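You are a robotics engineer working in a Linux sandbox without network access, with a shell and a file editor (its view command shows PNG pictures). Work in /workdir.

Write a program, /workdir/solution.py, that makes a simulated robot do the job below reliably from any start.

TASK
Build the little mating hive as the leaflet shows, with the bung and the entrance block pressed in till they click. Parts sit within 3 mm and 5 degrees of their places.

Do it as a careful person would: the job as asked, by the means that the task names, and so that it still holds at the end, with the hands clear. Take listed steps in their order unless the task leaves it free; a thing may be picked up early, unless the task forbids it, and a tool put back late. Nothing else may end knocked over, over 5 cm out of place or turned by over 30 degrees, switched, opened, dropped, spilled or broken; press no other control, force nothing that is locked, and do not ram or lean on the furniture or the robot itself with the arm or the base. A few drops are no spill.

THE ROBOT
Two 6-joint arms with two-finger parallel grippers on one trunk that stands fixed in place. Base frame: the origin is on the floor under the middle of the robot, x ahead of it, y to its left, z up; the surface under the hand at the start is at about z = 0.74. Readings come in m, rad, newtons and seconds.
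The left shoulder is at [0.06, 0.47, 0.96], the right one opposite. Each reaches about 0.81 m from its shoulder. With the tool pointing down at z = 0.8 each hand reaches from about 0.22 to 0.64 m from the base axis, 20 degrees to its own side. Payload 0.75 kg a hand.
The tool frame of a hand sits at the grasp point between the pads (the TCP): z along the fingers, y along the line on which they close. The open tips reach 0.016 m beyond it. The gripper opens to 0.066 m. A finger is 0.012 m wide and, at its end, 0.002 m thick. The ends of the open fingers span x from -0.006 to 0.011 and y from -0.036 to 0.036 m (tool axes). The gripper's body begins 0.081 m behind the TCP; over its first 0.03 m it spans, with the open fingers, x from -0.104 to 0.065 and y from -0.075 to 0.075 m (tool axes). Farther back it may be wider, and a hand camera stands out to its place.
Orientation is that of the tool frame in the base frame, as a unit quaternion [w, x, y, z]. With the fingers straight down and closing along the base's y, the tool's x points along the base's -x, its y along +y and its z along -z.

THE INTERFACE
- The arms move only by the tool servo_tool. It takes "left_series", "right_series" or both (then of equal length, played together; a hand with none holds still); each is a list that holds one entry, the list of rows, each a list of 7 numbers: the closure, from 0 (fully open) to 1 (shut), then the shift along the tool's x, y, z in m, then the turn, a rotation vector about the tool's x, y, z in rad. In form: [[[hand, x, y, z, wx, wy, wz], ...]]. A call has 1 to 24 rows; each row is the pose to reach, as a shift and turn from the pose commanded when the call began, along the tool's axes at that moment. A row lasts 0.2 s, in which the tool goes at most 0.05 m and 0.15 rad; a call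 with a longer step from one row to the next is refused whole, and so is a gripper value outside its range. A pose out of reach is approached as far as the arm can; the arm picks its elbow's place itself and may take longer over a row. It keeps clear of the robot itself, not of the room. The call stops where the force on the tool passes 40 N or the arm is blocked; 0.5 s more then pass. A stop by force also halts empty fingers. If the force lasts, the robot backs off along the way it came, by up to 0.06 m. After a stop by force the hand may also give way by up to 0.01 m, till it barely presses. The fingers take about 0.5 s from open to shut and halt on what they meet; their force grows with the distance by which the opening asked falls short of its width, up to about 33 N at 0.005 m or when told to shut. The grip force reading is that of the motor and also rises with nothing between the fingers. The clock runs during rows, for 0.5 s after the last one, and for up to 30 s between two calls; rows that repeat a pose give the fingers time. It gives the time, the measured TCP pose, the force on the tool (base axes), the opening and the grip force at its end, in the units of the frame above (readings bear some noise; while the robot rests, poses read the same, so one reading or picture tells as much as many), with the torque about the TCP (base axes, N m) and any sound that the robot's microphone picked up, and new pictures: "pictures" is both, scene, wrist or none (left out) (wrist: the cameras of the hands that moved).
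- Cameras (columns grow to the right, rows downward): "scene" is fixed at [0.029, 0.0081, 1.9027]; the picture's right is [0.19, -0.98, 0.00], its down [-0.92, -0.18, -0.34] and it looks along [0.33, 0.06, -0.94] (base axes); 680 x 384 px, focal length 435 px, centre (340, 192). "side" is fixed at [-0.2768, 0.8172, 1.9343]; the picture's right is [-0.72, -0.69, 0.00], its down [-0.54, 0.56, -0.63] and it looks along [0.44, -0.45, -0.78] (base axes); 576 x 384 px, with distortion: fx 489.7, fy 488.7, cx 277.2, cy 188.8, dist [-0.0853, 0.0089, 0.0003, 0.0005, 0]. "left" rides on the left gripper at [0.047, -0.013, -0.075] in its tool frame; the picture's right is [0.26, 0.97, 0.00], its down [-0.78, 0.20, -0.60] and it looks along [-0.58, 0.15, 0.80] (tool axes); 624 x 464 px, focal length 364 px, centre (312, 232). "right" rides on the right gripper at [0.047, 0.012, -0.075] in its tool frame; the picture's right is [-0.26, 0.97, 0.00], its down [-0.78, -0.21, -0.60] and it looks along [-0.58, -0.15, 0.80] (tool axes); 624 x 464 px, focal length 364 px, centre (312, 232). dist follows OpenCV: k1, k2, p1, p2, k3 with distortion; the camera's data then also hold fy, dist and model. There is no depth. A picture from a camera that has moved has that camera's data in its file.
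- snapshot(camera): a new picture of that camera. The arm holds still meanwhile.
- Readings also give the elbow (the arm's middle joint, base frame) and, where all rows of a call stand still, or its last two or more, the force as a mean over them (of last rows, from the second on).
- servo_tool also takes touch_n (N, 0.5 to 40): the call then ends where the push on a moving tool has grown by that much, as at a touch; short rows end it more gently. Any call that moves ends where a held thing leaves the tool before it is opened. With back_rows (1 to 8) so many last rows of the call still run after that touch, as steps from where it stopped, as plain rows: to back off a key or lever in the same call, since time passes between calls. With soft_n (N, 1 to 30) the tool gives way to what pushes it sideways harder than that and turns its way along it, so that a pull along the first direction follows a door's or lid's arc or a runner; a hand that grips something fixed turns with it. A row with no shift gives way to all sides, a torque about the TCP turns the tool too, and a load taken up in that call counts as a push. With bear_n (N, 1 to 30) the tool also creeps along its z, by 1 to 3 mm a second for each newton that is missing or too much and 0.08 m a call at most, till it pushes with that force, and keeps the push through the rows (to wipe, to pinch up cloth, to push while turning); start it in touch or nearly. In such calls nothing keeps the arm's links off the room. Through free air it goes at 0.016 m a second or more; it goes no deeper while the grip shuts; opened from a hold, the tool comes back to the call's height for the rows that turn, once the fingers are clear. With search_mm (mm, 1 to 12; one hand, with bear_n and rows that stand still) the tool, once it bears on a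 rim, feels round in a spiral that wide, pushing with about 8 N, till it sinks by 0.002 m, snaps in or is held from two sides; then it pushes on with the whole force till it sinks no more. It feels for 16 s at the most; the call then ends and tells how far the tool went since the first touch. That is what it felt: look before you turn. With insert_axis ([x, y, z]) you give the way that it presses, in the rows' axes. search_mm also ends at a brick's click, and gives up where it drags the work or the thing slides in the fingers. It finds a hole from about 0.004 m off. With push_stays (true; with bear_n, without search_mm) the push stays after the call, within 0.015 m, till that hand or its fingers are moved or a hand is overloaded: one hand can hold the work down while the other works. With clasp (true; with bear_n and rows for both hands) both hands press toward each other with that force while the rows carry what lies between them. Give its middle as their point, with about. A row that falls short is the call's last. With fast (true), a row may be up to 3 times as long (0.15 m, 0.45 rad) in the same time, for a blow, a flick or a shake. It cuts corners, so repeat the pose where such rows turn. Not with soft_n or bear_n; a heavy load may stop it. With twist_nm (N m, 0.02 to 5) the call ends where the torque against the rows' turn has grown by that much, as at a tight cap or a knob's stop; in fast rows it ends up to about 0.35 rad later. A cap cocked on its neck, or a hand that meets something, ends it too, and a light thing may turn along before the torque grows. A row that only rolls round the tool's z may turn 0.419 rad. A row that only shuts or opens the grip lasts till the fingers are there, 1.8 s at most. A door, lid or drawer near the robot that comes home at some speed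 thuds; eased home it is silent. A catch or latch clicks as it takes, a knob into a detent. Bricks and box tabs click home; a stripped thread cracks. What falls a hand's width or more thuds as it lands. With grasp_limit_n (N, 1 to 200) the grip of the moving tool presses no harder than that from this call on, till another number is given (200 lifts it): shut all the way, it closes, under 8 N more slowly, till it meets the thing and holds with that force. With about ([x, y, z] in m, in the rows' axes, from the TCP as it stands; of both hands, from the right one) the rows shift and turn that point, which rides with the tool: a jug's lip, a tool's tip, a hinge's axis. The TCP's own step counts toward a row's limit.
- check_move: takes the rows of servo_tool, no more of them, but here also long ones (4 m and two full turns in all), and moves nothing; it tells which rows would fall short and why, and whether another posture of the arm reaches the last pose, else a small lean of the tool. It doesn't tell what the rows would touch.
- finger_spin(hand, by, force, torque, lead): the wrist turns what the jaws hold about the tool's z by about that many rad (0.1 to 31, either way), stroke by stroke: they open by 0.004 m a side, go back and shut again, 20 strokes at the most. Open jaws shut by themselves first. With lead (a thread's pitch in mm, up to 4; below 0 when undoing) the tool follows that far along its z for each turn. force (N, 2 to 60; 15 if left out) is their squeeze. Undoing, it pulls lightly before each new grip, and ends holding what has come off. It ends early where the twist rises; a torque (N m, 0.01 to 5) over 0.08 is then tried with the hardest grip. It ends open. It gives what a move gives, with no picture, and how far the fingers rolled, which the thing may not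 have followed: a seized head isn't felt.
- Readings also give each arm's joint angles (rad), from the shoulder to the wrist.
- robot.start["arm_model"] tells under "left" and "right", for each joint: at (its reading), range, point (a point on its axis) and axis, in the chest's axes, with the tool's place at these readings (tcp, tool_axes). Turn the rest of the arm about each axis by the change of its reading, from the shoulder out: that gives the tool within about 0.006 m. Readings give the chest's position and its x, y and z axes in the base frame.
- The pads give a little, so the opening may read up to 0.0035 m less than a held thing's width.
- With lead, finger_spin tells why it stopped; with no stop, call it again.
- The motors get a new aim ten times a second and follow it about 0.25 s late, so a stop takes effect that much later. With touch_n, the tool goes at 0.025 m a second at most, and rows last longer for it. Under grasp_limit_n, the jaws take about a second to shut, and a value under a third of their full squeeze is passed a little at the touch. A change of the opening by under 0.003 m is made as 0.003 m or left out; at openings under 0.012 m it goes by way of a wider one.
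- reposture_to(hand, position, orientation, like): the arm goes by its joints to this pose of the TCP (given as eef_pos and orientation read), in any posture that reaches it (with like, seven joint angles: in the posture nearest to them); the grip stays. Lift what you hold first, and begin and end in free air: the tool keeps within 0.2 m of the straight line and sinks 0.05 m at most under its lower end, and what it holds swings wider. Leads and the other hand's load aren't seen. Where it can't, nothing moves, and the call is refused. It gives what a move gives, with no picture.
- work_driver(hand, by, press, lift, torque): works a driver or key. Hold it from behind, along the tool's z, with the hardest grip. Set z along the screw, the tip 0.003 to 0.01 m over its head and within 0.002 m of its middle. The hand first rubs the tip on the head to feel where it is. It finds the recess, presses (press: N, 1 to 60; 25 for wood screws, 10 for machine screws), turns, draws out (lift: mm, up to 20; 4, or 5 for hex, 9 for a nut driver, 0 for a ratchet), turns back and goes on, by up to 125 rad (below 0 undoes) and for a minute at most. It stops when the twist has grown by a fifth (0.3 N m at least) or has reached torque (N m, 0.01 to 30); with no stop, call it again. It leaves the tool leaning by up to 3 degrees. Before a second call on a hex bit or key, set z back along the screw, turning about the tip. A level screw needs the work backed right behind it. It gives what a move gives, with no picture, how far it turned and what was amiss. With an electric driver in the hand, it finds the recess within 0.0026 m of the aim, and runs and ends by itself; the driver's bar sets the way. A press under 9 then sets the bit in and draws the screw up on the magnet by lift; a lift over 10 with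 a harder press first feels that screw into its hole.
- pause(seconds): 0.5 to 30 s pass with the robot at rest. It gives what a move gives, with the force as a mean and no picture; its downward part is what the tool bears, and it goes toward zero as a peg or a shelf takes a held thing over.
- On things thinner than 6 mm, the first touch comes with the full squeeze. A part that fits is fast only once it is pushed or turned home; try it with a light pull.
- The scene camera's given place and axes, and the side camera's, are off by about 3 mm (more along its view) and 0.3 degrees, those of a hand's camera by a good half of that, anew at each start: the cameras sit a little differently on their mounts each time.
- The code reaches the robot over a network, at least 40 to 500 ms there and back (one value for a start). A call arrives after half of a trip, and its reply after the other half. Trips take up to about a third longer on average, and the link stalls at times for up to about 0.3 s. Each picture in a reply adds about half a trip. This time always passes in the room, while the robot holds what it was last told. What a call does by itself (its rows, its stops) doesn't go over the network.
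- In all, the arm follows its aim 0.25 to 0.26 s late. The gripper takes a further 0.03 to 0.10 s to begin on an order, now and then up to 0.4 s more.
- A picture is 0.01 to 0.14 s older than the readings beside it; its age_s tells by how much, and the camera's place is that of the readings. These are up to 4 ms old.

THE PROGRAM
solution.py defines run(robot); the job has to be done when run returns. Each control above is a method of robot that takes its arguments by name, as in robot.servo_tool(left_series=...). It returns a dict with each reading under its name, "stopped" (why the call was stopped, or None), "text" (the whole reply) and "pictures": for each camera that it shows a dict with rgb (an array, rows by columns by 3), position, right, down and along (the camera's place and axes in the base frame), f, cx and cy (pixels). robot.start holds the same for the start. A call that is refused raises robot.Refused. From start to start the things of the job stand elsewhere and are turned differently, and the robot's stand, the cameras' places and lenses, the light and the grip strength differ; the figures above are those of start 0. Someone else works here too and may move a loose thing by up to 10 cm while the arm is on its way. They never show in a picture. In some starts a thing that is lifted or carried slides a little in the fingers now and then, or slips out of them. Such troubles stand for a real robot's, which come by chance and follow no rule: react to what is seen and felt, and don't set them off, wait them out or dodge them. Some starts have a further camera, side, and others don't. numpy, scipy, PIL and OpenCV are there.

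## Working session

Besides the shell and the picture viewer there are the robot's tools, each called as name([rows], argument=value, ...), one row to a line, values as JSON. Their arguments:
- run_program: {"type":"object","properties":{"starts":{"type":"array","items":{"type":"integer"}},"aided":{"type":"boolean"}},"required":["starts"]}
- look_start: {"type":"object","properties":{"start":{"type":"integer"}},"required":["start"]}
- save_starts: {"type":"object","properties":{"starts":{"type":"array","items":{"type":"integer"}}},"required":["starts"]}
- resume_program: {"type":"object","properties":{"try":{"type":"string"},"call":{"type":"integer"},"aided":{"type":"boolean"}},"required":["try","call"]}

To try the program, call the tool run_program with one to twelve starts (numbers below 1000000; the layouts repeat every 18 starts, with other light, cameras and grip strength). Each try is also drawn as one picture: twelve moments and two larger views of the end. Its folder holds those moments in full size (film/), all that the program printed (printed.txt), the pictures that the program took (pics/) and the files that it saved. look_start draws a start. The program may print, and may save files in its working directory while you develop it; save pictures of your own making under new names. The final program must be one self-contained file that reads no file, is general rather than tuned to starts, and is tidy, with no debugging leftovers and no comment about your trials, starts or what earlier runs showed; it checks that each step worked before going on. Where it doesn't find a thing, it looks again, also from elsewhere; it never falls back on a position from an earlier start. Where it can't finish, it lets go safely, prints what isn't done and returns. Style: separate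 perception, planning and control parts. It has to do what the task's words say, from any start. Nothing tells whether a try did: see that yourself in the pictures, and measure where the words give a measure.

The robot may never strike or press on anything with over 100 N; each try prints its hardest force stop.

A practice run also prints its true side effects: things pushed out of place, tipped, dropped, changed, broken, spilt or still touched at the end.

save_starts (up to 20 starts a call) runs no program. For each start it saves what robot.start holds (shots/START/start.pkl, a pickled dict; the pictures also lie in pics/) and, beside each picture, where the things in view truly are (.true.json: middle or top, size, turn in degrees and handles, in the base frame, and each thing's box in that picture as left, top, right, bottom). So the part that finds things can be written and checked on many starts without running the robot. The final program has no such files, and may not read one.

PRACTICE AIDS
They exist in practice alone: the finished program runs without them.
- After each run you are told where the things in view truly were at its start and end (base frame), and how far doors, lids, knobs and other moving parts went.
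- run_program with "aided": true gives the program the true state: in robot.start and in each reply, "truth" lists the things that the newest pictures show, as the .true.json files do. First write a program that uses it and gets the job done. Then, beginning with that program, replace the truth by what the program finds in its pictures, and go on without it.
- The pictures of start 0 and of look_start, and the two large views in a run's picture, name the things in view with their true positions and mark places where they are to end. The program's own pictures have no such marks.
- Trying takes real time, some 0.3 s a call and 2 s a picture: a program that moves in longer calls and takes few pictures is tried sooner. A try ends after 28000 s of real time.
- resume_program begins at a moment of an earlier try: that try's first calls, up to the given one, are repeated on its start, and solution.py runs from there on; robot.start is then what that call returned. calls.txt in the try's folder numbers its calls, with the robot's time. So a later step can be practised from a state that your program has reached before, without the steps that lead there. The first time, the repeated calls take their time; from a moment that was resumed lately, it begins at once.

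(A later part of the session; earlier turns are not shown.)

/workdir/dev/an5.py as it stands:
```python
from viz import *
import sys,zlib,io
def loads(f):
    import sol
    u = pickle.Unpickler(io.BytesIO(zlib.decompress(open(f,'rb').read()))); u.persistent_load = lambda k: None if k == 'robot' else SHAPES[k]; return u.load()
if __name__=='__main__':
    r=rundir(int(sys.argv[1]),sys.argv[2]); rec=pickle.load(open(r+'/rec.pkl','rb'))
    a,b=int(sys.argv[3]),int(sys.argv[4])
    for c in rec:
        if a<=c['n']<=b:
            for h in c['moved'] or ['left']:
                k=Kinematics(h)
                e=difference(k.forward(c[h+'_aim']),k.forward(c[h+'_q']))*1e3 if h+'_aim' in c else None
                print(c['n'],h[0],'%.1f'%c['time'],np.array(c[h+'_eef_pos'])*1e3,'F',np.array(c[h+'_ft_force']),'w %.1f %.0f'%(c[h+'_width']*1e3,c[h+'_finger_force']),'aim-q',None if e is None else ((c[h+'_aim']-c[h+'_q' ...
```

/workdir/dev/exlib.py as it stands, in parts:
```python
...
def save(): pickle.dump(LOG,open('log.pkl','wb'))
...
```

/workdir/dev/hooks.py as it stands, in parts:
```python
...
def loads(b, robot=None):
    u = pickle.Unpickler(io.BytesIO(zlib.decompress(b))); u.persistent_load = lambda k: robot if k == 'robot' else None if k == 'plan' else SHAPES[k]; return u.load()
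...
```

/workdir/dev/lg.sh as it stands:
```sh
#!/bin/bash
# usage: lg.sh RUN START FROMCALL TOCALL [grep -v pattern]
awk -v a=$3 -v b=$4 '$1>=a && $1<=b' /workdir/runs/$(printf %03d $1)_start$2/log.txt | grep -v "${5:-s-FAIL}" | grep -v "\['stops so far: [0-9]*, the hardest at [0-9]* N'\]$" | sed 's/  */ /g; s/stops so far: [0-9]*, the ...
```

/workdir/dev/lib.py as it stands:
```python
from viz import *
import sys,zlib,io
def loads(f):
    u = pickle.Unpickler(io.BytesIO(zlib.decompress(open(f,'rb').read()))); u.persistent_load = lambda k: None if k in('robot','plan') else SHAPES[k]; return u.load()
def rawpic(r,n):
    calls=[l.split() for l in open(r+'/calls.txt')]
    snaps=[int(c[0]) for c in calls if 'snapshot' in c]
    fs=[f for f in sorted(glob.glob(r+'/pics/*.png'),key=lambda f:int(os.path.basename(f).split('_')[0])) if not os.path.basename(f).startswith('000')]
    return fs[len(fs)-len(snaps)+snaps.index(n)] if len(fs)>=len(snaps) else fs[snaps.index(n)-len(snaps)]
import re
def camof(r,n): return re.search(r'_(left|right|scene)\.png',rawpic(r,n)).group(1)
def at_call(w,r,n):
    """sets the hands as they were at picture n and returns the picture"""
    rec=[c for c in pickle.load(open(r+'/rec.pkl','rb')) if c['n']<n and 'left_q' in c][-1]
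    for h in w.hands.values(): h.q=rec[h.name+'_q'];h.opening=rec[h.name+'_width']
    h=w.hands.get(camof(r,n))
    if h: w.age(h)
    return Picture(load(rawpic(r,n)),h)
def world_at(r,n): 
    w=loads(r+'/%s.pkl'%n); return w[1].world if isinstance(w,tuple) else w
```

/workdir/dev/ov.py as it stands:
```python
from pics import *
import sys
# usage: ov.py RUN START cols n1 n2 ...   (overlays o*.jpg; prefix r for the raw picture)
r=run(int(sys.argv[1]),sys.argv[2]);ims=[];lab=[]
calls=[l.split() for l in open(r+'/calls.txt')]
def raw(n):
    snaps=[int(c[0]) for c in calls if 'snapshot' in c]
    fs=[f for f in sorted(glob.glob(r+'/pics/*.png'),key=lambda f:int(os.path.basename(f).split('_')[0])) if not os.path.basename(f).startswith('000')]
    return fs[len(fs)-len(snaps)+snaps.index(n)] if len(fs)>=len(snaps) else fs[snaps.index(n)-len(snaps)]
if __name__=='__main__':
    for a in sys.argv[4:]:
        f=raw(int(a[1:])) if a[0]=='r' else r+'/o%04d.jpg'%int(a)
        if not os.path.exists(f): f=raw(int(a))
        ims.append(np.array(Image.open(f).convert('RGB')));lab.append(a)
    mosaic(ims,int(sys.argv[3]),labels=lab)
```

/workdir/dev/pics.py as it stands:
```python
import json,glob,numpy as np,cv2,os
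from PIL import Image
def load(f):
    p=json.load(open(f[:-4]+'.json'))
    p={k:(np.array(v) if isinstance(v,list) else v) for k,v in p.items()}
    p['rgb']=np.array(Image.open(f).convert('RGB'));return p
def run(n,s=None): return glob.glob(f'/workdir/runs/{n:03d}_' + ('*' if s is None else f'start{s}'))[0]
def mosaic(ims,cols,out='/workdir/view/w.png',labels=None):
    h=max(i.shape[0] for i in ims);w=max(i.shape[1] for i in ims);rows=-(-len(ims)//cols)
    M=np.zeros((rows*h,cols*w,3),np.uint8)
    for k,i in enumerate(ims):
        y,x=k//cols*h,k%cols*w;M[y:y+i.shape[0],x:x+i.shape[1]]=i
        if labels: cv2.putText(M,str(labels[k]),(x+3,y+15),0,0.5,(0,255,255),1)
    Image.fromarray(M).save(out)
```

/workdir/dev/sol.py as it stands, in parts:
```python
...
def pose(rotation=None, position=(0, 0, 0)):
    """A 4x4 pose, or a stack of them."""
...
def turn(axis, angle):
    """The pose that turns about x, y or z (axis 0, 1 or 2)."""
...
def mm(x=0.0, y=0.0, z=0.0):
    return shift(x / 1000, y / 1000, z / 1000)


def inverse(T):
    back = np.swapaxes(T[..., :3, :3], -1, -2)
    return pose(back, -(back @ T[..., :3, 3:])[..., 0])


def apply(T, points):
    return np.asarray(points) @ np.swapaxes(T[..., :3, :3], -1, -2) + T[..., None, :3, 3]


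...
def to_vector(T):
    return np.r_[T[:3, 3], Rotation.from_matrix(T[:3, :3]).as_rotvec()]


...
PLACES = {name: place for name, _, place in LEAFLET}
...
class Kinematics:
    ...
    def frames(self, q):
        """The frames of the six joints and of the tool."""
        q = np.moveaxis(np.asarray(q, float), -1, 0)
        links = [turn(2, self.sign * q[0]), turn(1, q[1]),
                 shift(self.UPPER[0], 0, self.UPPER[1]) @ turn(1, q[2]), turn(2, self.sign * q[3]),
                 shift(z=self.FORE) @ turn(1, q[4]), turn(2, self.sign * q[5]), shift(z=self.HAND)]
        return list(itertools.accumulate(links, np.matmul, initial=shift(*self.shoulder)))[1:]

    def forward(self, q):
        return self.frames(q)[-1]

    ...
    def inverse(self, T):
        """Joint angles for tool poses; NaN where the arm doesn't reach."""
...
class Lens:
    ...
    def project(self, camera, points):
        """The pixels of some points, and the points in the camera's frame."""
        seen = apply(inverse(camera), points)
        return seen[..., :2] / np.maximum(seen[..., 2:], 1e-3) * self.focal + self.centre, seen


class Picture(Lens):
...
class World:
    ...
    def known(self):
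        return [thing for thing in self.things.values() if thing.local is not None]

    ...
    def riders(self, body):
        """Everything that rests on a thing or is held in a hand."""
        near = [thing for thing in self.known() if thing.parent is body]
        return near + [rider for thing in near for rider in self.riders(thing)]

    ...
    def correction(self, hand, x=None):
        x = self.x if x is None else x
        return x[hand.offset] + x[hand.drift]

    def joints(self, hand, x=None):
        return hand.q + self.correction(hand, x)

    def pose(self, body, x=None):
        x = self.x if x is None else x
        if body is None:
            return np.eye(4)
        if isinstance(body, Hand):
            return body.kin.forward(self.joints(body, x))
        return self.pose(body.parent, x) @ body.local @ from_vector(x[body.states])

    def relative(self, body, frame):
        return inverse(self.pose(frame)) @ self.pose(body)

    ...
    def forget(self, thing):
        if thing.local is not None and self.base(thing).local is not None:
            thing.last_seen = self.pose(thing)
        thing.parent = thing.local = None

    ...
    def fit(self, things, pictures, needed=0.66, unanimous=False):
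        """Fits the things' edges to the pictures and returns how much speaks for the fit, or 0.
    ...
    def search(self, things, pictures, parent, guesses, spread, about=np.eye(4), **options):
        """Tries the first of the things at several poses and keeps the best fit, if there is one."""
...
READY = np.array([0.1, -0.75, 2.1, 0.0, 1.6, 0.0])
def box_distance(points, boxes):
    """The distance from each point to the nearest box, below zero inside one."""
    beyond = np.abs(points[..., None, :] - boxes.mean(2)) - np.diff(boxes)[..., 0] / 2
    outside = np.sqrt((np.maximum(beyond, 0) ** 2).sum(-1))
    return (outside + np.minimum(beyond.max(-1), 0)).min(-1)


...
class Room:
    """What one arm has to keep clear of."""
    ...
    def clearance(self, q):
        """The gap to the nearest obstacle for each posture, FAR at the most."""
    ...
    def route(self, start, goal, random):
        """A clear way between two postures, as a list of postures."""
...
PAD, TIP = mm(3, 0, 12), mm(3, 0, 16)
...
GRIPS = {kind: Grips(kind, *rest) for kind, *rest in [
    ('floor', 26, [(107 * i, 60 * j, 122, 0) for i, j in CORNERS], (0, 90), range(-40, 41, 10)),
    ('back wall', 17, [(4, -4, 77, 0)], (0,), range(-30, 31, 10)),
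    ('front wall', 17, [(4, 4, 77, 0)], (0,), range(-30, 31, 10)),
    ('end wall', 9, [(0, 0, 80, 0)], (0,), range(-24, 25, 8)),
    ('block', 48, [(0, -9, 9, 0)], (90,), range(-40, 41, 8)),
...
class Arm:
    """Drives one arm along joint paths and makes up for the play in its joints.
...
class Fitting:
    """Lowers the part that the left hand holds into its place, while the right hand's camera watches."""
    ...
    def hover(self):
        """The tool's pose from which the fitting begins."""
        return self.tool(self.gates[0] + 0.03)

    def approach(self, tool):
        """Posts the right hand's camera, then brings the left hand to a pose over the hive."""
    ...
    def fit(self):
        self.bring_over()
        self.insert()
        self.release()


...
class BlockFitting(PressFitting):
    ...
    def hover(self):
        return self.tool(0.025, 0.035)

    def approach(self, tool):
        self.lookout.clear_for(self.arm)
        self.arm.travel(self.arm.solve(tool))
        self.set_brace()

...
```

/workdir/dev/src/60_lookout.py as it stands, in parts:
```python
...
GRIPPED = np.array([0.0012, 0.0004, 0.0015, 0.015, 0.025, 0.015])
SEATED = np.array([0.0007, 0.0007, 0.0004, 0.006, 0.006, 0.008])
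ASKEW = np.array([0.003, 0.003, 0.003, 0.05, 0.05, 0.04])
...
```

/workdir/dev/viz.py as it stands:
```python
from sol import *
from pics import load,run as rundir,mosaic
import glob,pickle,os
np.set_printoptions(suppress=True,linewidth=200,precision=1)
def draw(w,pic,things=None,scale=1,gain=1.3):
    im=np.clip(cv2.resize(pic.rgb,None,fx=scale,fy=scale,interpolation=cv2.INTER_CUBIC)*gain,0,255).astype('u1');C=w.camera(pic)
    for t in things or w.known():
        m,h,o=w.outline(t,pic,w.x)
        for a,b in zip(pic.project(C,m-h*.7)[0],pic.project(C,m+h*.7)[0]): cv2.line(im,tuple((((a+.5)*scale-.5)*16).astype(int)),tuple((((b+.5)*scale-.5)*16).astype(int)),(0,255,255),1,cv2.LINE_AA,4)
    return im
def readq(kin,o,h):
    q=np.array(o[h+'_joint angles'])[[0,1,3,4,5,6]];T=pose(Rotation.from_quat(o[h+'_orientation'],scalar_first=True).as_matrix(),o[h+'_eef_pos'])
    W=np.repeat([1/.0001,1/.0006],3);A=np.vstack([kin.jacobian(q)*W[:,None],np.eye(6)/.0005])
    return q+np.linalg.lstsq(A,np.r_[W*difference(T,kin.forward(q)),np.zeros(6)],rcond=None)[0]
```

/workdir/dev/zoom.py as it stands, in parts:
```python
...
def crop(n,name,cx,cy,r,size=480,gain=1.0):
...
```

View /workdir/view/w.png

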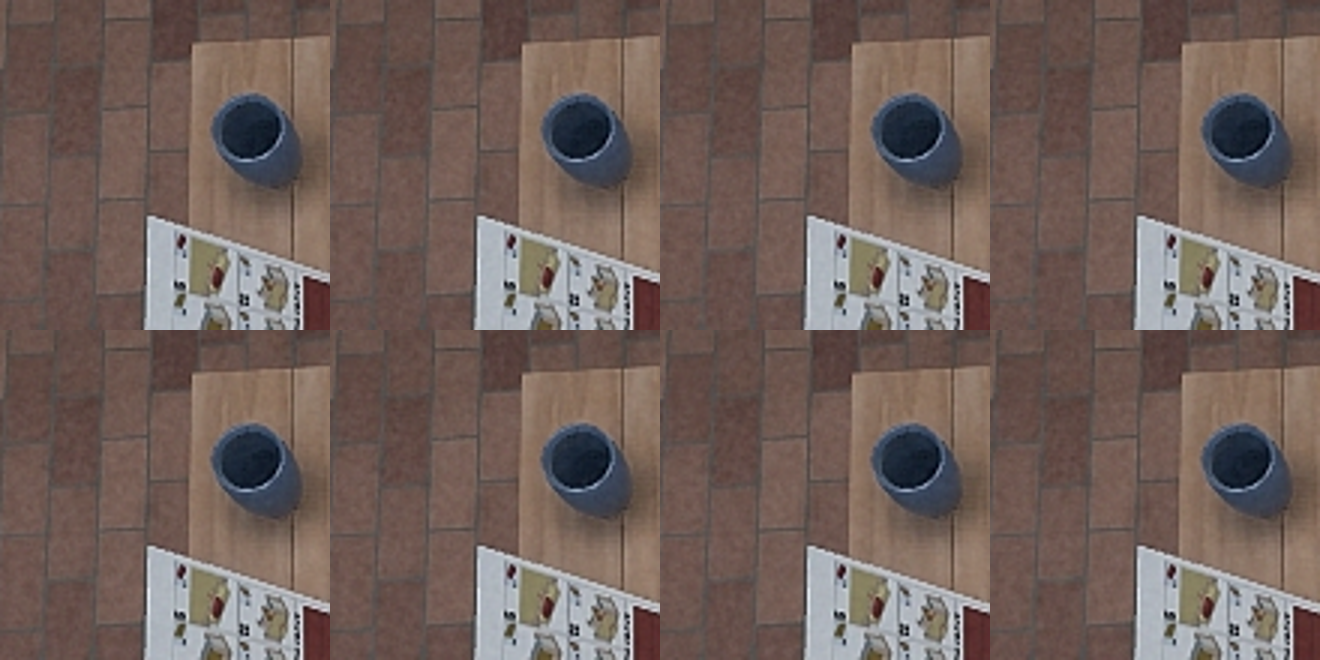

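```bash
cd /workdir/dev; cat > scrop.py <<'E'
# usage: scrop.py RUN START x y radius_px first count  -> scene pictures around a table point
from lib import *
from PIL import Image
r='/workdir/runs/%03d_start%s/pics/'%(int(sys.argv[1]),sys.argv[2]); x,y=map(float,sys.argv[3:5]); R,a,n=map(int,sys.argv[5:8])
fs=sorted(glob.glob(r+'*_scene.png'),key=lambda f:int(os.path.basename(f).split('_')[0]))[a:a+n]
S=300;W=Image.new('RGB',(4*S,(n+3)//4*S))
for i,f in enumerate(fs):
    p=Picture(load(f));u,v=p.project(p.given,np.array([[x,y,.78]]))[0][0].astype(int)
    W.paste(Image.open(f).convert('RGB').crop((u-R,v-R,u+R,v+R)).resize((S,S),Image.BICUBIC),(i%4*S,i//4*S))
W.save('/workdir/view/w.png');print([os.path.basename(f)[:4] for f in fs])
E
python scrop.py 30 56 .53 .34 55 1 8; grep -E "glance|det " ../runs/030_start56/log.txt | cut -c1-12 | uniq | head -12 | tr '\n' ' '
```

```text
['007_', '030_', '058_', '082_', '116_', '134_', '148_', '149_']
5 17s  det r 5 17s  det h 5 17s  det f 5 17s  det c 5 17s  det f 5 17s  det b 22 65s   gla 44 112s   gl 64 148s   gl 93 206s   gl 109 245s   g 122 272s   g 
```

View /workdir/view/w.png

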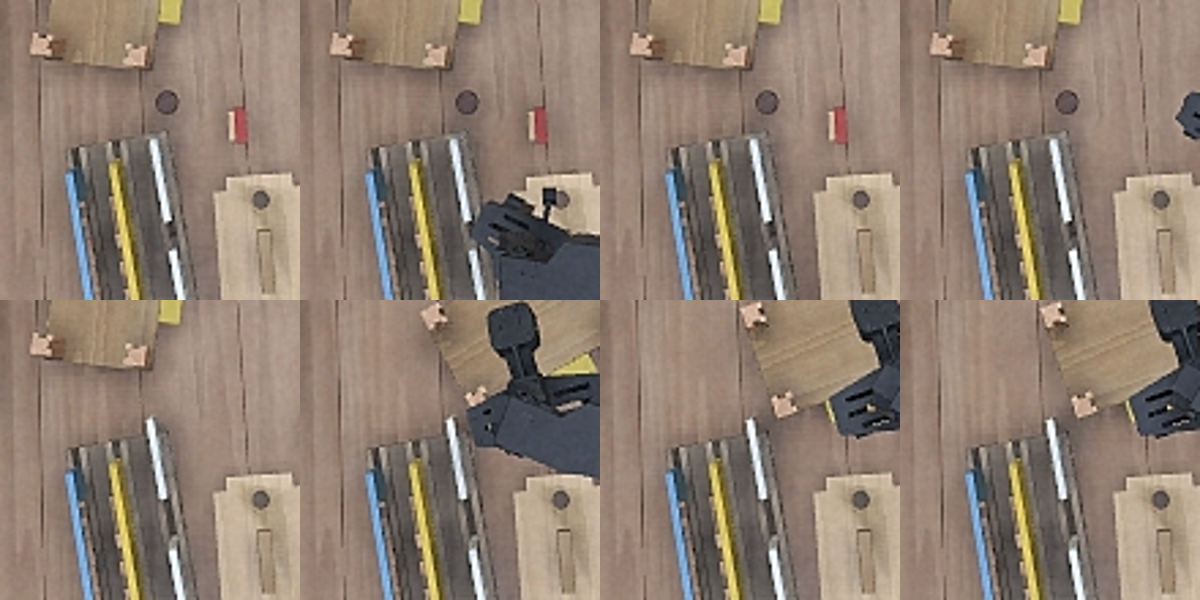

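```bash
cd /workdir/dev; ./lg.sh 30 56 64 93 | cut -c1-120; ls ../runs/030_start56/o00[6-9]*; sed -n 64,93p ../runs/030_start56/calls.txt | cut -c1-60 | tr '\n' ';'
```

```text
64 glance floor 0.56 ~3/0, rack 0.58 ~9/-2, holder 0.68 ~5/-0, feeder 0.53 ~4/179, crown 0.48 ~7/1, bung 0.78 ~0/23, roo
64 park_part bung
64 sight bung left
66 fit bung [66] 0.97 chi 1/4 bu0.97x40 
66 pick left bung
69 fit bung [69] 0.93 chi 3/3 bu0.93x39 
71 fit bung [71] 0.97 chi 1/3 bu0.97x39 
76 close err [-0. -0.9 -0.1 1.1 5. -2.5] lean 0 pad [ 0. 0. 13.5] q [ 40 74 145 1 95 146] width 30.4
79 fit bung [79] 0.95 chi 1/5 bu0.95x34 
79 set_down left bung
79 TROUBLE in set_down no clear way for the arm
79 CHECKPOINT recover
79 recover
85 CHECKPOINT floor
85 bring_floor
85 set_down left bung
87 fit bung [87] 0.92 chi 0/5 bu0.92x34 
93 glance floor 0.56 ~3/-2, rack 0.58 ~7/-2, holder 0.67 ~5/-0, block 0.71 ~1/-0, feeder 0.54 ~5/2, crown 0.49 ~7/1, roo
93 drag
../runs/030_start56/o0066.jpg
../runs/030_start56/o0069.jpg
../runs/030_start56/o0071.jpg
../runs/030_start56/o0079.jpg
../runs/030_start56/o0087.jpg
../runs/030_start56/o0096.jpg
64 148.8 s snapshot;65 156.0 s servo_tool;66 156.2 s snapshot;67 161.2 s servo_tool;68 165.0 s servo_tool;69 165.3 s snapshot;70 166.5 s servo_tool;71 166.9 s snapshot;72 168.3 s servo_tool;73 169.3 s servo_tool;74 170.7 s servo_tool;75 171.7 s servo_tool;76 173.1 s servo_tool;77 174.6 s servo_tool;78 175.7 s servo_tool;79 175.9 s snapshot;80 177.7 s servo_tool;81 178.9 s servo_tool;82 182.3 s servo_tool;83 186.1 s servo_tool;84 189.4 s servo_tool;85 192.5 s servo_tool;86 197.2 s servo_tool;87 197.5 s snapshot;88 199.5 s servo_tool;89 201.1 s servo_tool;90 202.1 s servo_tool;91 204.3 s servo_tool;92 206.4 s servo_tool;93 206.7 s snapshot;
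```

```bash
cd /workdir/dev; python ov.py 30 56 2 66 69 79 87; python - <<'E'
from lib import *
rec=pickle.load(open('/workdir/runs/030_start56/rec.pkl','rb'))
for c in rec:
    if 66<=c['n']<=86: print(c['n'],c['moved'],np.array(c['left_eef_pos'])*1e3,np.array(c['left_ft_force']),c['left_width'],c.get('heard',''))
E
```

```text
67 ['left'] [449.6 426.4 962.1] [-1.9  0.  -8.6] 0.0458 
68 ['left'] [510.6 279.6 805.4] [-14.4   7.7   3.3] 0.0458 
70 ['left'] [512.6 274.  808.5] [-2.4  1.1 -7.8] 0.0458 
72 ['left'] [513.1 272.4 796.9] [ 4.  -2.7  5.1] 0.0458 
73 ['left'] [512.2 272.7 793.1] [-18.1   6.6   1.8] 0.0458 
74 ['left'] [514.1 273.6 764.8] [ 4.5 -3.   4.6] 0.0458 
75 ['left'] [513.2 272.7 763.9] [15.4 -6.7 -6.4] 0.0458 
76 ['left'] [512.6 273.  764. ] [14.7 -6.5 -1.3] 0.0304 
77 ['left'] [512.2 273.4 790.2] [-0.3 -0.5 -8.7] 0.0304 
78 ['left'] [512.2 273.4 791.8] [ 1.1 -0.8 -7.9] 0.0304 
80 ['right'] [512.8 273.2 792.8] [ 1.3 -0.6 -8.7] 0.0304 
81 ['left'] [513.1 273.1 793.3] [ 2.8 -0.8 -7.2] 0.0304 
82 ['left'] [514.6 275.1 916.8] [-3.1  0.5 -8.8] 0.0304 
83 ['right'] [515.3 275.3 918.7] [ 5.1 -2.2 -5.5] 0.0304 
84 ['left'] [ 384.   395.6 1080.6] [12.9 -4.9  4.8] 0.0304 
85 ['left'] [ 232.   461.2 1101.6] [ 7.8 -2.3  7. ] 0.0304 
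86 ['left'] [299.4 649.9 794.1] [4.3 1.2 5.9] 0.0304 
```

View /workdir/view/w.png

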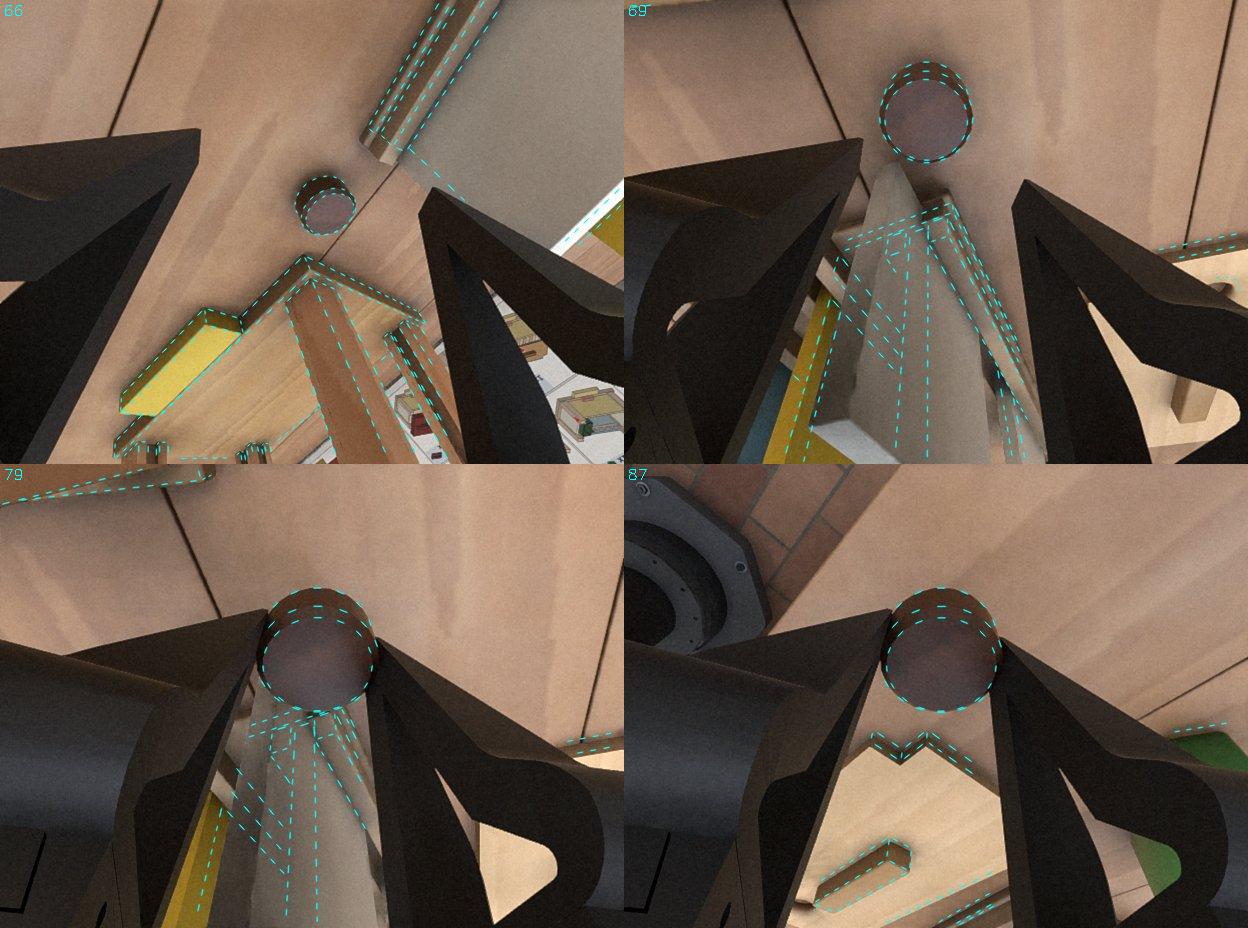

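```bash
cd /workdir/dev; python - <<'E'
from lib import *
r='/workdir/runs/030_start56'
rec={c['n']:c for c in pickle.load(open(r+'/rec.pkl','rb'))}
w=world_at(r,'ck0079'); h=w.hands['left']
w.forget(w['bung'])
for n in (62,63,65): print(n,rec[n]['moved'],np.array(rec[n]['left_eef_pos'])*1e3,rec[n]['left_q']*100,rec[n]['time'],rec[n].get('heard'))
a,b=rec[63]['left_q']+w.correction(h),rec[65]['left_q']+w.correction(h)
room=Room(w,h,opening=.066)
way=room.route(a,b,w.random); print(len(way))
room=Room(w,h,[t for t in w.known() if t.name!='right wall'],opening=.066)
q=np.concatenate([np.linspace(u,v,20) for u,v in zip([a]+way,way)]); print(room.clearance(q)*1e3); print(h.kin.forward(q)[::4,:3,3]*1e3)
for ck in ('ck0161','ck0199','ck0237'):
    w=world_at(r,ck); t=w['right wall']; print(ck,t.parent.name,to_vector(w.relative(t,t.parent))*1e3)
w=world_at(r,'w0204'); t=w['right wall']; p=at_call(w,r,204); b=w['rack']
w.fit([b,w['front wall']],[p])
m=w.search([t],[p],b,[mm(90,-56,8)],ASKEW); print(m,to_vector(w.relative(t,b))*1e3)
p=at_call(w,r,206); print(w.fit([t,b,w['front wall']],[p]),to_vector(w.relative(t,b))*1e3)
for loc in (mm(90,-56,8),mm(40,-56,59)@turn(1,np.pi/2)):
    w=world_at(r,'w0204'); t=w['right wall']; p=at_call(w,r,204); b=w['rack']
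    w.fit([b,w['front wall']],[p]); m=w.search([t],[p],b,[loc],ASKEW*[1,1,1,1,1,1]); p2=at_call(w,r,206); m2=w.fit([t,b,w['front wall']],[p2])
    print(m,m2,apply(w.relative(t,b),t.shape.corners)[:,2]*1e3)
E
```

```text
62 ['left'] [303.3 321.7 759.9] [  57.6   31.9  234.7   -8.9   49.4 -148. ] 146.5 None
63 ['left'] [305.1 320.1 811.9] [  57.8   15.   232.8   -6.7   67.2 -149.8] 148.5 None
65 ['left'] [446.8 303.3 837.9] [ 53.9  32.5 197.7 -46.3  67.2 -37.3] 156.0 None
1
[42.2 49.  50.  50.  50.  50.  50.  50.  50.  50.  50.  50.  50.  50.  50.  50.  50.  50.  46.8 40.2]
[[301.  322.6 812.1]
 [330.6 319.1 815.7]
 [360.4 316.  820.1]
 [390.2 313.1 825.3]
 [420.  310.6 831.5]]
ck0161 rack [ 66.9 -54.4   8.   -9.5  -8.6  -0.3]
ck0199 rack [ 67.5 -55.4   8.2   3.6  -8.4   2.7]
ck0237 floor [ 106.9   -0.1   16.7   -4.3   -4.3 1575.5]
17.304002857797514 [ 94.1 -56.6   7.8 -13.6  16.9  11.6]
68.98874135654621 [ 93.9 -56.6   8.2 -10.   15.3   8.9]
17.304002857797514 68.98874135654621 [  9.  109.    8.9 108.9   7.4 107.4   7.3 107.3]
17.61642112120986 67.11400174405073 [109.7 109.3 109.6 109.3   7.7   7.3   7.6   7.3]
```

```bash
cd /workdir/dev; python crop.py 2>&1 | head -3; sed -n 1,6p crop.py; python - <<'E'
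from lib import *
r='/workdir/runs/030_start56'
for n in (236,):
  for name,loc in (('normal',PLACES['right wall']),('rolled',PLACES['right wall']@mm(-50,0,51)@turn(1,np.pi/2))):
    w=world_at(r,'ck0237'); t=w['right wall']; b=w['floor']; ps=[at_call(w,r,236),at_call(w,r,237)]
    m=w.search([t],ps,b,[loc],SEATED*3); c=apply(w.relative(t,b),t.shape.corners)*1e3
    print(name,'%.1f'%m,'z',np.sort(c[:,2])[[0,3,4,7]],'y',np.sort(c[:,1])[[0,7]])
for name in ('normal','rolled'):
    w=world_at(r,'ck0237'); t=w['right wall']; h=w.hands['left']; w0=world_at(r,'ck0237')
    ps=[at_call(w,r,215),at_call(w,r,216)]
    g=GRIPS['end wall']; 
    best=[]
    for k in np.nonzero(np.abs(g.tools[:,2,2])>.999)[0]:
        held=inverse(g.tools[k])
        if name=='rolled': held=held@mm(-50,0,49)@turn(1,np.pi/2)
        x,P=w.x.copy(),w.P.copy()
        w.fit([w['floor'],w['back wall'],w['left wall']],ps)
        m=w.search([t],ps,h,[held],GRIPPED*3,inverse(held)@PAD); best.append(round(m,1)); w.x,w.P=x,P
    print(name,best)
E
```

```text
Traceback (most recent call last):
  File "/workdir/dev/crop.py", line 4, in <module>
    r=rundir(int(sys.argv[1]),sys.argv[2]); x,y,h=map(float,sys.argv[3:6])
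# crop.py RUN START x y half n... : crops of the scene pictures round a table point
from lib import *
import sys,glob,json
r=rundir(int(sys.argv[1]),sys.argv[2]); x,y,h=map(float,sys.argv[3:6])
calls=[l for l in open(r+'/calls.txt')]
ims=[]
normal 22.8 z [ 17.1  17.2 117.1 117.2] y [-51.5  50.5]
rolled 24.1 z [ 15.3  15.5 117.3 117.5] y [-50.1  50.1]
normal [np.float64(27.1), np.float64(27.2)]
rolled [np.float64(27.5), np.float64(27.3)]
```

```bash
cd /workdir/dev; ./lg.sh 30 47 166 190 | cut -c1-130; echo; ./lg.sh 30 55 474 522 | grep -v "s-fit" | cut -c1-200;  echo; ./lg.sh 30 53 394 402 | cut -c1-250
```

```text
166 fit back wall [166] 0.97 chi 7/14 ba0.98x134 ra0.98x94 fr0.98x61 
168 fit back wall [168] 0.97 chi 10/13 ba0.97x133 ra1.00x90 fr0.96x63 
174 close err [-0.1 2.6 -1.4 -5. 1.9 -2.3] lean 0 pad [ 4. -4. 77.] q [ 3 64 136 0 113 -146] width 16.6
177 TROUBLE in pick the back wall has slipped from the fingers
177 CHECKPOINT recover
177 recover
183 CHECKPOINT back wall
183 build back wall
183 find_fallen back wall
183 sight back wall
185 FAIL back wall [185] 0.70 chi 24/23 ba0.38x117 ra0.93x122 le0.97x28 ri1.00x30 fr1.00x61 
185 fit rack [185] 0.67 chi 17/23 ra0.93x122 ba0.34x120 le0.97x28 ri1.00x30 fr1.00x61 
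185 FAIL back wall [185] 0.66 chi 3/22 ba0.32x120 ra0.93x122 le0.97x28 ri1.00x30 fr1.00x61 
185 s-fit back wall [185] 0.97 chi 81/22 ba0.97x76 ra0.94x122 le1.00x28 ri1.00x30 fr1.00x61 =110
185 s-fit back wall [185] 0.93 chi 50/22 ba0.85x79 ra0.93x122 le1.00x28 ri1.00x30 fr1.00x61 =108
186 glance floor 0.60 ~8/1, holder 0.75 ~4/1, bung 0.68 ~8/37, roof 0.81 ~0/0
186 sight back wall left
188 fit back wall [188] 0.94 chi 23/22 ba0.94x72 ra0.90x106 le0.97x28 ri1.00x31 fr0.99x58 
188 TROUBLE in build the back wall cannot be reached
188 CHECKPOINT recover
188 recover

475 fit frame 1 [475] 0.94 chi 19/22 fr0.92x106 ho0.93x125 fr0.95x98 fr0.93x52 fr1.00x27 
475 pick right frame 1
478 fit frame 1 [478] 0.92 chi 36/17 fr0.92x52 ho0.99x85 fr0.89x35 fr0.89x43 
480 fit frame 1 [480] 0.92 chi 2/17 fr0.94x52 ho0.99x88 fr0.86x31 fr0.90x41 
485 !! ['stopped in row 1 (right hand): the force on the tool passed its limit at 52 N '] ('right', [0.2245, -0.2621, 0.8599], [1.2, 2.2, -0.5], 0.022)
485 close err [-2.3 2.3 -2. -8.9 -7.4 -0.6] lean 44 pad [ 0. -43. -9.] q [ 150 6 255 -108 91 245] width 22.0
485 TROUBLE in pick stopped in row 1 (right hand): the force on the tool passed its limit at 52 N 
485 CHECKPOINT recover
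485 recover
490 CHECKPOINT frame 1
490 build frame 1
491 glance floor 0.57 ~9/-2, rack 0.54 ~9/-180, holder 0.55 ~13/-1, roof 0.83 ~0/0
491 sight frame 1 right
493 fit frame 1 [493] 0.91 chi 11/13 fr0.90x119 ho0.93x109 fr0.96x39 
493 pick right frame 1
496 fit frame 1 [496] 0.91 chi 25/17 fr0.91x52 ho0.98x86 fr0.94x33 fr0.83x50 fr0.83x22 
498 fit frame 1 [498] 0.88 chi 3/16 fr0.85x52 ho0.97x89 fr0.85x32 fr0.88x42 
503 !! ['stopped in row 1 (right hand): the force on the tool passed its limit at 46 N '] ('right', [0.2263, -0.2616, 0.8601], [1.3, -3.5, 0.5], 0.0222)
503 close err [ -1.8 2.6 -2.3 -14.1 -9. -4.8] lean 44 pad [ 0. -43. -9.] q [ 149 6 255 -109 91 244] width 22.2
503 TROUBLE in pick stopped in row 1 (right hand): the force on the tool passed its limit at 46 N 
503 CHECKPOINT recover
503 recover
511 glance floor 0.56 ~9/-2, rack 0.57 ~9/-180, holder 0.56 ~13/-1, crown 0.57 ~0/-0, bung 0.89 ~6/38, roof 0.83 ~0/0
511 calibrate 0.15
511 sight floor right
514 fit floor [514] 0.94 chi 5/14 fl0.95x260 ba0.66x44 ri0.98x25 fr0.95x104 fe0.92x31 ex0.99x27 
514 sight floor right
516 fit floor [516] 0.91 chi 8/16 fl0.93x160 ba0.85x105 ri0.98x24 fr0.96x113 fe0.81x40 ex0.89x50 
516 sight floor left
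520 fit floor [520] 0.93 chi 11/23 fl0.92x230 ba0.90x114 fr1.00x55 fe0.95x36 ex0.98x34 
520 sight floor left
522 fit floor [522] 0.92 chi 5/18 fl0.91x231 ba0.93x114 le1.00x21 ri1.00x16 fr1.00x76 bl0.76x18 fe0.88x57 ex0.91x34 
522 CHECKPOINT frame 1
522 build frame 1

395 fit feeder [395] 0.94 chi 3/6 fe0.94x87 
395 held moved [ -2.2 -0.5 -3.3 -23.2 -0.8 2.1] w 5.0
397 TROUBLE in build no clear way for the arm
397 CHECKPOINT recover
397 recover
400 !! ['stopped in row 9 (left hand): the force on the tool passed its limit at 40 N  (hand on the other arm)'] ('left', [0.3005, -0.104, 0.9219], [6.4, -16.2, 4.2], 0.0
```

```bash
cd /workdir/dev; cat > t_route.py <<'E'
from lib import *
def near(w,h,q):
    out=[]
    for t in w.known():
        if t in w.riders(h): continue
        g=Room(w,h,[o for o in w.known() if o is not t],other_arm=False); g.obstacles=g.obstacles[-1:]; c=g.clearance(q)[0]
        if c<.03: out.append('%s %.0f'%(t.name,c*1e3))
    g=Room(w,h); o=g.obstacles; g.obstacles=o[-3:]; out.append('arm %.0f'%(g.clearance(q)[0]*1e3)); g.obstacles=o[:1]; out.append('robot %.0f'%(g.clearance(q)[0]*1e3)); g.obstacles=o[1:2]; out.append('keepout %.0f'%(g.clearance(q)[0]*1e3))
    return out
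if __name__=='__main__':
  for r,ck in (('029_start25','ck0330'),('029_start42','ck0860'),('030_start53','ck0397'),('030_start55','ck0326'),('030_start56','ck0079'),('030_start55','ck0485')):
    w=world_at('/workdir/runs/'+r,ck)
    for h in w.hands.values():
        q=w.joints(h); print(r,ck,h.name,w.pose(h)[:3,3]*1e3,(q*100).round(),[t.name for t in w.riders(h)],near(w,h,q))
E
python t_route.py; python an5.py 30 55 479 486 | cut -c1-200
```

```text
029_start25 ck0330 left [293.4 -24.5 864.2] [ 122.   69.  121.  -28.  113. -187.] ['feeder'] ['floor 30', 'rack 30', 'holder 30', 'back wall 30', 'left wall 30', 'right wall 30', 'front wall 30', 'block 30', 'excluder 30', 'frame 1 30', 'frame 2 30', 'frame 3 30', 'frame 4 30', 'crown 30', 'bung 30', 'roof 30', 'arm 2', 'robot 30', 'keepout 30']
029_start25 ck0330 right [368.7  35.4 981.5] [ 75.  67. 113. 103. 122.  90.] [] ['arm 5', 'robot 50', 'keepout 50']
029_start42 ck0860 left [302.2 -43.1 797. ] [113.  82. 119.  -2.  95.  10.] ['bung'] ['arm 30', 'robot 30', 'keepout 30']
029_start42 ck0860 right [ 357.6    7.4 1075.1] [  98.   20.  147.   16.   66. -258.] [] ['arm 28', 'robot 50', 'keepout 50']
030_start53 ck0397 left [ 300.3 -111.2  867.9] [119.  86.  90.  -3. 103.  70.] ['feeder'] ['floor 27', 'rack 27', 'holder 27', 'back wall 27', 'left wall 27', 'right wall 27', 'front wall 27', 'block 27', 'excluder 27', 'frame 1 27', 'frame 2 27', 'frame 3 27', 'frame 4 22', 'crown 27', 'bung 27', 'roof 27', 'arm 25', 'robot 27', 'keepout 27']
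030_start53 ck0397 right [ 389.5   27.3 1087.4] [ 73.  52. 105.  98. 118. 228.] [] ['arm 23', 'robot 50', 'keepout 50']
030_start55 ck0326 left [233.3  44.1 864.8] [ 118.   48.  155.    0.  111. -197.] ['feeder'] ['arm 5', 'robot 24', 'keepout 30']
030_start55 ck0326 right [337.5  18.8 961.5] [ 85.  46. 144.  82.  92. -96.] [] ['arm -0', 'robot 50', 'keepout 50']
030_start56 ck0079 left [510.5 276.3 793.5] [ 40.  69. 144.   1. 101. 146.] ['bung'] ['floor 5', 'rack 29', 'holder 29', 'back wall 29', 'left wall 29', 'right wall 19', 'front wall 29', 'block 29', 'feeder 29', 'excluder 29', 'frame 1 29', 'frame 2 29', 'frame 3 29', 'frame 4 29', 'crown 29', 'roof 29', 'arm 29', 'robot 29', 'keepout 29']
030_start56 ck0079 right [ 314.3 -281.1  924.5] [  56.  -10.  216.   15.   97. -110.] [] ['arm 50', 'robot 50', 'keepout 50']
030_start55 ck0485 left [ 230.2  450.4 1096.7] [ 10. -76. 209.   1. 159.  -0.] [] ['arm 50', 'robot 50', 'keepout 50']
030_start55 ck0485 right [ 215.9 -253.9  854.9] [ 150.    6.  255. -108.   91.  245.] [] ['holder 3', 'frame 1 1', 'frame 2 15', 'arm 50', 'robot 13', 'keepout 50']
479 r 805.8 [ 193.7 -260.5  890.1] F [-0.3  3.4  6.9] w 29.8 0 aim-q [ 11  32   8  -9 -14  32] [ 1  1  1 -1 -1  1]  
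481 r 807.8 [ 203.8 -262.4  879. ] F [-2.9  3.2  7.3] w 29.8 0 aim-q [  4  36   3  -6 -13  29] [-1  1  1 -1 -1  1]  
482 r 809.6 [ 224.1 -260.9  860. ] F [-9.  -0.4 22.5] w 30.2 1 aim-q [ -2  41   7  -1 -20  34] [-1  1  1 -1 -1  1]  
483 r 810.6 [ 224.5 -261.1  859.8] F [-8.2 -7.1 25.2] w 30.0 1 aim-q [ -5  45  10  17 -24  34] [-1  1  1  1 -1  1]  
484 r 811.6 [ 224.9 -261.6  860. ] F [-4.6 -2.  27.6] w 30.0 0 aim-q [ -6  49  11  20 -28  35] [-1  1  1  1 -1  1]  
485 r 812.7 [ 224.5 -262.1  859.9] F [ 1.2  2.2 -0.5] w 22.0 0 aim-q [0 0 0 0 0 0] [0 0 0 0 0 0] {'grasp_limit_n': 200} stopped in row 1 (right hand): the force on the tool passed its limit at 52 N (t
486 l 814.1 [ 231.1  449.3 1095.6] F [ 1.8 -1.8  3.9] w 28.9 0 aim-q [ -1 -13  10  -7  -8   2] [-1 -1 -1 -1  1  1]  
```

```bash
cd /workdir/dev; python - <<'E'
from t_route import *
for r,ck,a in (('029_start25','ck0330',326),('030_start55','ck0326',322),('030_start53','ck0397',393)):
    r='/workdir/runs/'+r; rec=[c for c in pickle.load(open(r+'/rec.pkl','rb')) if a<=c['n']<=a+8]
    w=world_at(r,ck); print(w['feeder'].watched_from and (w['feeder'].watched_from[-1]*100).round())
    for c in rec:
        for h in w.hands.values(): h.q=c[h.name+'_q']
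        print(c['n'],c['moved'],np.array(c['left_eef_pos'])*1e3,np.array(c['right_eef_pos'])*1e3,[near(w,h,w.joints(h))[-3] for h in w.hands.values()],np.array(c['right_ft_force']),(c['right_aim']-c['right_q'])*1e3)
E
```

```text
[ 75.  67. 113. 103. 122.  90.]
326 ['left'] [292.3 -21.7 862.5] [ 217.2 -426.5 1091.9] ['arm 25', 'arm 50'] [ 3.8 -0.3  0.6] [ 1.1 -4.8  4.8 -4.4 -5.   2.8]
327 ['left'] [292.8 -21.7 864.1] [ 217.1 -426.5 1091.9] ['arm 27', 'arm 50'] [3.6 0.3 1.3] [ 1.1 -4.6  4.7 -4.4 -5.1  2.8]Traceback (most recent call last):
  File "<stdin>", line 6, in <module>
KeyError: 'left_q'
```

```bash
cd /workdir/dev; python - <<'E'
from t_route import *
for r,ck,a in (('029_start25','ck0330',326),('030_start55','ck0326',322),('030_start53','ck0397',393)):
    r='/workdir/runs/'+r; rec=[c for c in pickle.load(open(r+'/rec.pkl','rb')) if a<=c['n']<=a+8 and 'left_q' in c]
    w=world_at(r,ck)
    for c in rec:
        for h in w.hands.values(): h.q=c[h.name+'_q']
        print(c['n'],c['moved'],np.array(c['left_eef_pos'])*1e3,np.array(c['right_eef_pos'])*1e3,[near(w,h,w.joints(h))[-3] for h in w.hands.values()],np.array(c['right_ft_force']))
    w=world_at(r,ck);h=w.hands['right'];q=w['feeder'].watched_from[-1]; room=Room(w,h); print('clear',room.clearance(q), room.clearance([q,q,READY]))
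E
```

```text
326 ['left'] [292.3 -21.7 862.5] [ 217.2 -426.5 1091.9] ['arm 25', 'arm 50'] [ 3.8 -0.3  0.6]
327 ['left'] [292.8 -21.7 864.1] [ 217.1 -426.5 1091.9] ['arm 27', 'arm 50'] [3.6 0.3 1.3]
330 ['right'] [293.8 -22.7 867.7] [ 378.9   35.4 1005.2] ['arm 2', 'arm 5'] [-15.7 -16.7  -1.3]
331 ['right'] [293.8 -22.8 868.5] [ 379.    35.7 1005.4] ['arm 2', 'arm 5'] [-15.2 -14.2  -0.3]
332 ['right'] [294. -23. 869.] [ 396.2   -2.  1022.2] ['arm 20', 'arm 19'] [20.2 15.8  0. ]
333 ['left'] [293.7 -23.1 869.3] [ 396.8   -2.5 1022.2] ['arm 20', 'arm 20'] [17.5 14.4 -1.1]
334 ['left'] [296.2 -23.9 997.8] [ 396.6   -3.  1022.6] ['arm 9', 'arm 10'] [15.4 12.3 -1.3]
clear [0.] [0.  0.  0.1]
322 ['left'] [227.4  47.3 857.2] [ 215.7 -460.5 1096.3] ['arm 26', 'arm 50'] [3.1 0.3 1.9]
323 ['left'] [227.5  47.2 858.2] [ 215.7 -460.6 1096.3] ['arm 27', 'arm 50'] [3.  1.3 0.8]
326 ['right'] [228.6  45.6 861.3] [333.2  10.5 954.8] ['arm 5', 'arm -0'] [-12.7 -15.2  -0.4]
327 ['right'] [228.6  45.3 861.9] [333.4  11.  955.2] ['arm 4', 'arm 0'] [ -9.6 -12.9  -0.4]
328 ['right'] [228.7  45.1 862.4] [341.8 -24.8 982.7] ['arm 32', 'arm 35'] [13.9 14.4 -0.7]
329 ['left'] [228.8  44.9 863. ] [342.  -25.3 982.5] ['arm 32', 'arm 35'] [11.9 13.9 -1.1]
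330 ['left'] [230.5  43.4 984.7] [341.5 -26.  982.7] ['arm 28', 'arm 28'] [10.3 11.6 -1.6]
clear [-0.] [-0.  -0.   0.1]
393 ['left'] [ 304.3 -103.8  856.2] [ 230.1 -453.  1095.5] ['arm 21', 'arm 50'] [4.2 0.9 0.6]
394 ['left'] [ 304.6 -103.8  857.9] [ 230.1 -453.1 1095.6] ['arm 23', 'arm 50'] [3.3 1.  1.1]
397 ['right'] [ 305.6 -105.1  862.7] [ 390.8   32.9 1081.9] ['arm 25', 'arm 23'] [-15. -14.  -5.]
398 ['right'] [ 305.7 -105.3  863.3] [ 390.9   33.3 1082.2] ['arm 25', 'arm 23'] [-12.8 -12.7  -4.4]
399 ['left'] [ 305.8 -105.4  863.8] [ 390.9   33.4 1082.4] ['arm 25', 'arm 23'] [-11.5 -11.   -2.6]
400 ['left'] [ 300.5 -104.   921.9] [ 391.2   33.8 1093.7] ['arm -10', 'arm -12'] [3.3 2.4 2.8]
clear [0.] [0.  0.  0.1]
```

```bash
cd /workdir/dev; python - <<'E'
from t_route import *
import types
r='/workdir/runs/029_start25'; rec={c['n']:c for c in pickle.load(open(r+'/rec.pkl','rb'))}
job=loads(r+'/ck0330.pkl')[1]; w=job.world
q=w['feeder'].watched_from.pop()
for h in w.hands.values(): h.q=rec[327][h.name+'_q']
h=w.hands['right']; print('planned vs left at 327',Room(w,h).clearance(q)*1e3,Room(w,h,opening=.066).clearance(q)*1e3,h.opening)
f=Fitting(job,w['feeder'])
def tr(s,goal): print(s.hand.name,(goal*100).round(),Room(w,s.hand).clearance(goal)*1e3,Room(w,s.hand,opening=.066).clearance(goal)*1e3); way=Room(w,s.hand).route(s.q,goal,w.random); print(len(way)); s.hand.q=goal-w.correction(s.hand)
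Arm.travel=tr
try: f.approach(f.hover())
except Trouble as e: print(e)
E
```

```text
planned vs left at 327 [7.1] [7.] 0.0657
right [  72.   52.  122.   61.  107. -223.] [35.5] [35.5]
1
left [ 75.  33. 133.  26. 161. 111.] [30.] [30.]
2
```

```bash
cd /workdir/dev; python - <<'E'
from t_route import *
r='/workdir/runs/029_start25'; rec={c['n']:c for c in pickle.load(open(r+'/rec.pkl','rb'))}
job=loads(r+'/ck0330.pkl')[1]; w=job.world; h=w.hands['right']
print(len(w['feeder'].watched_from))
for n in (327,329,330): print(n,np.delete(rec[n]['right_joint angles'],2)*100,np.array(rec[n]['right_eef_pos'])*1e3,rec[n]['time'],rec[n].get('right_aim',np.zeros(1))*100)
print(w.correction(h)*1e3, h.kin.forward(np.array([72,52,122,61,107,-223])/100)[:3,3]*1e3)
E
```

```text
1
327 [  6.5 -78.7 211.9  16.9 161.3  -2.6] [ 217.1 -426.5 1091.9] 526.0 [  6.5 -79.2 212.4  16.4 160.7  -2.3]
329 [ 41.5  -0.2 159.   71.9 140.8  47.5] [ 363.4 -194.5 1105.9] 529.8 [0.]
330 [ 71.4  65.6 115.2 118.2 122.   89.4] [ 378.9   35.4 1005.2] 533.0 [ 71.6  65.8 115.9 120.  120.5  87.5]
[  33.8   10.3  -18.4 -148.    -1.6    7. ] [420.  -20.8 982.5]
```

```bash
cd /workdir/dev; python - <<'E'
from t_route import *
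import sol
r='/workdir/runs/029_start25'; rec={c['n']:c for c in pickle.load(open(r+'/rec.pkl','rb'))}
job=loads(r+'/ck0330.pkl')[1]; w=job.world
q0=w['feeder'].watched_from.pop()
for h in w.hands.values(): h.q=rec[327][h.name+'_q']
oc=Room.clearance
def cl(s,q):
    c=oc(s,q); q=np.atleast_2d(q); d=np.abs(q-q0).max(1)
    if d.min()<.05 : k=d.argmin(); print('cand',(q[k]*100).round(1),c[k]*1e3,len(q),oc(s,q[k])*1e3)
    return c
Room.clearance=cl
f=Fitting(job,w['feeder'])
def tr(s,goal): print(s.hand.name,(goal*100).round()); raise Trouble
Arm.travel=tr
try: f.approach(f.hover())
except Trouble as e: print(e)
h=w.hands['right']
for d in (0,-.01,-.02): print(oc(Room(w,h),q0+[d,0,0,0,0,0])*1e3)
room=Room(w,h); fr=h.kin.frames(q0); pts=np.r_[apply(fr[6],room.points),apply(fr[3],[(0,0,z) for z in np.linspace(0,.3,7)])]
for back,b in room.obstacles[-3:]:
    d=box_distance(apply(back,pts),b); print(d[:-7].min()*1e3,room.points[d[:-7].argmin()]*1e3,(d[-7:]-.05)*1e3)
E
```

```text
cand [ 74.3  64.9 115.1 104.7 121.1  87.2] 8.948063408632231 20 [8.9]
right [  72.   52.  122.   61.  107. -223.]

[7.1]
[6.9]
[9.5]
268.2333124156904 [ 68.  26. -62.] [462.3 440.3 421.6 403.2 385.8 373.1 365.9]
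33.502171628827554 [ 68. -26. -62.] [204.7 175.6 147.3 121.1 105.  104.2 118.9]
7.142121429164954 [  1.  -45.8  -4. ] [229.  191.6 159.6 135.7 123.3 124.8 129.4]
```

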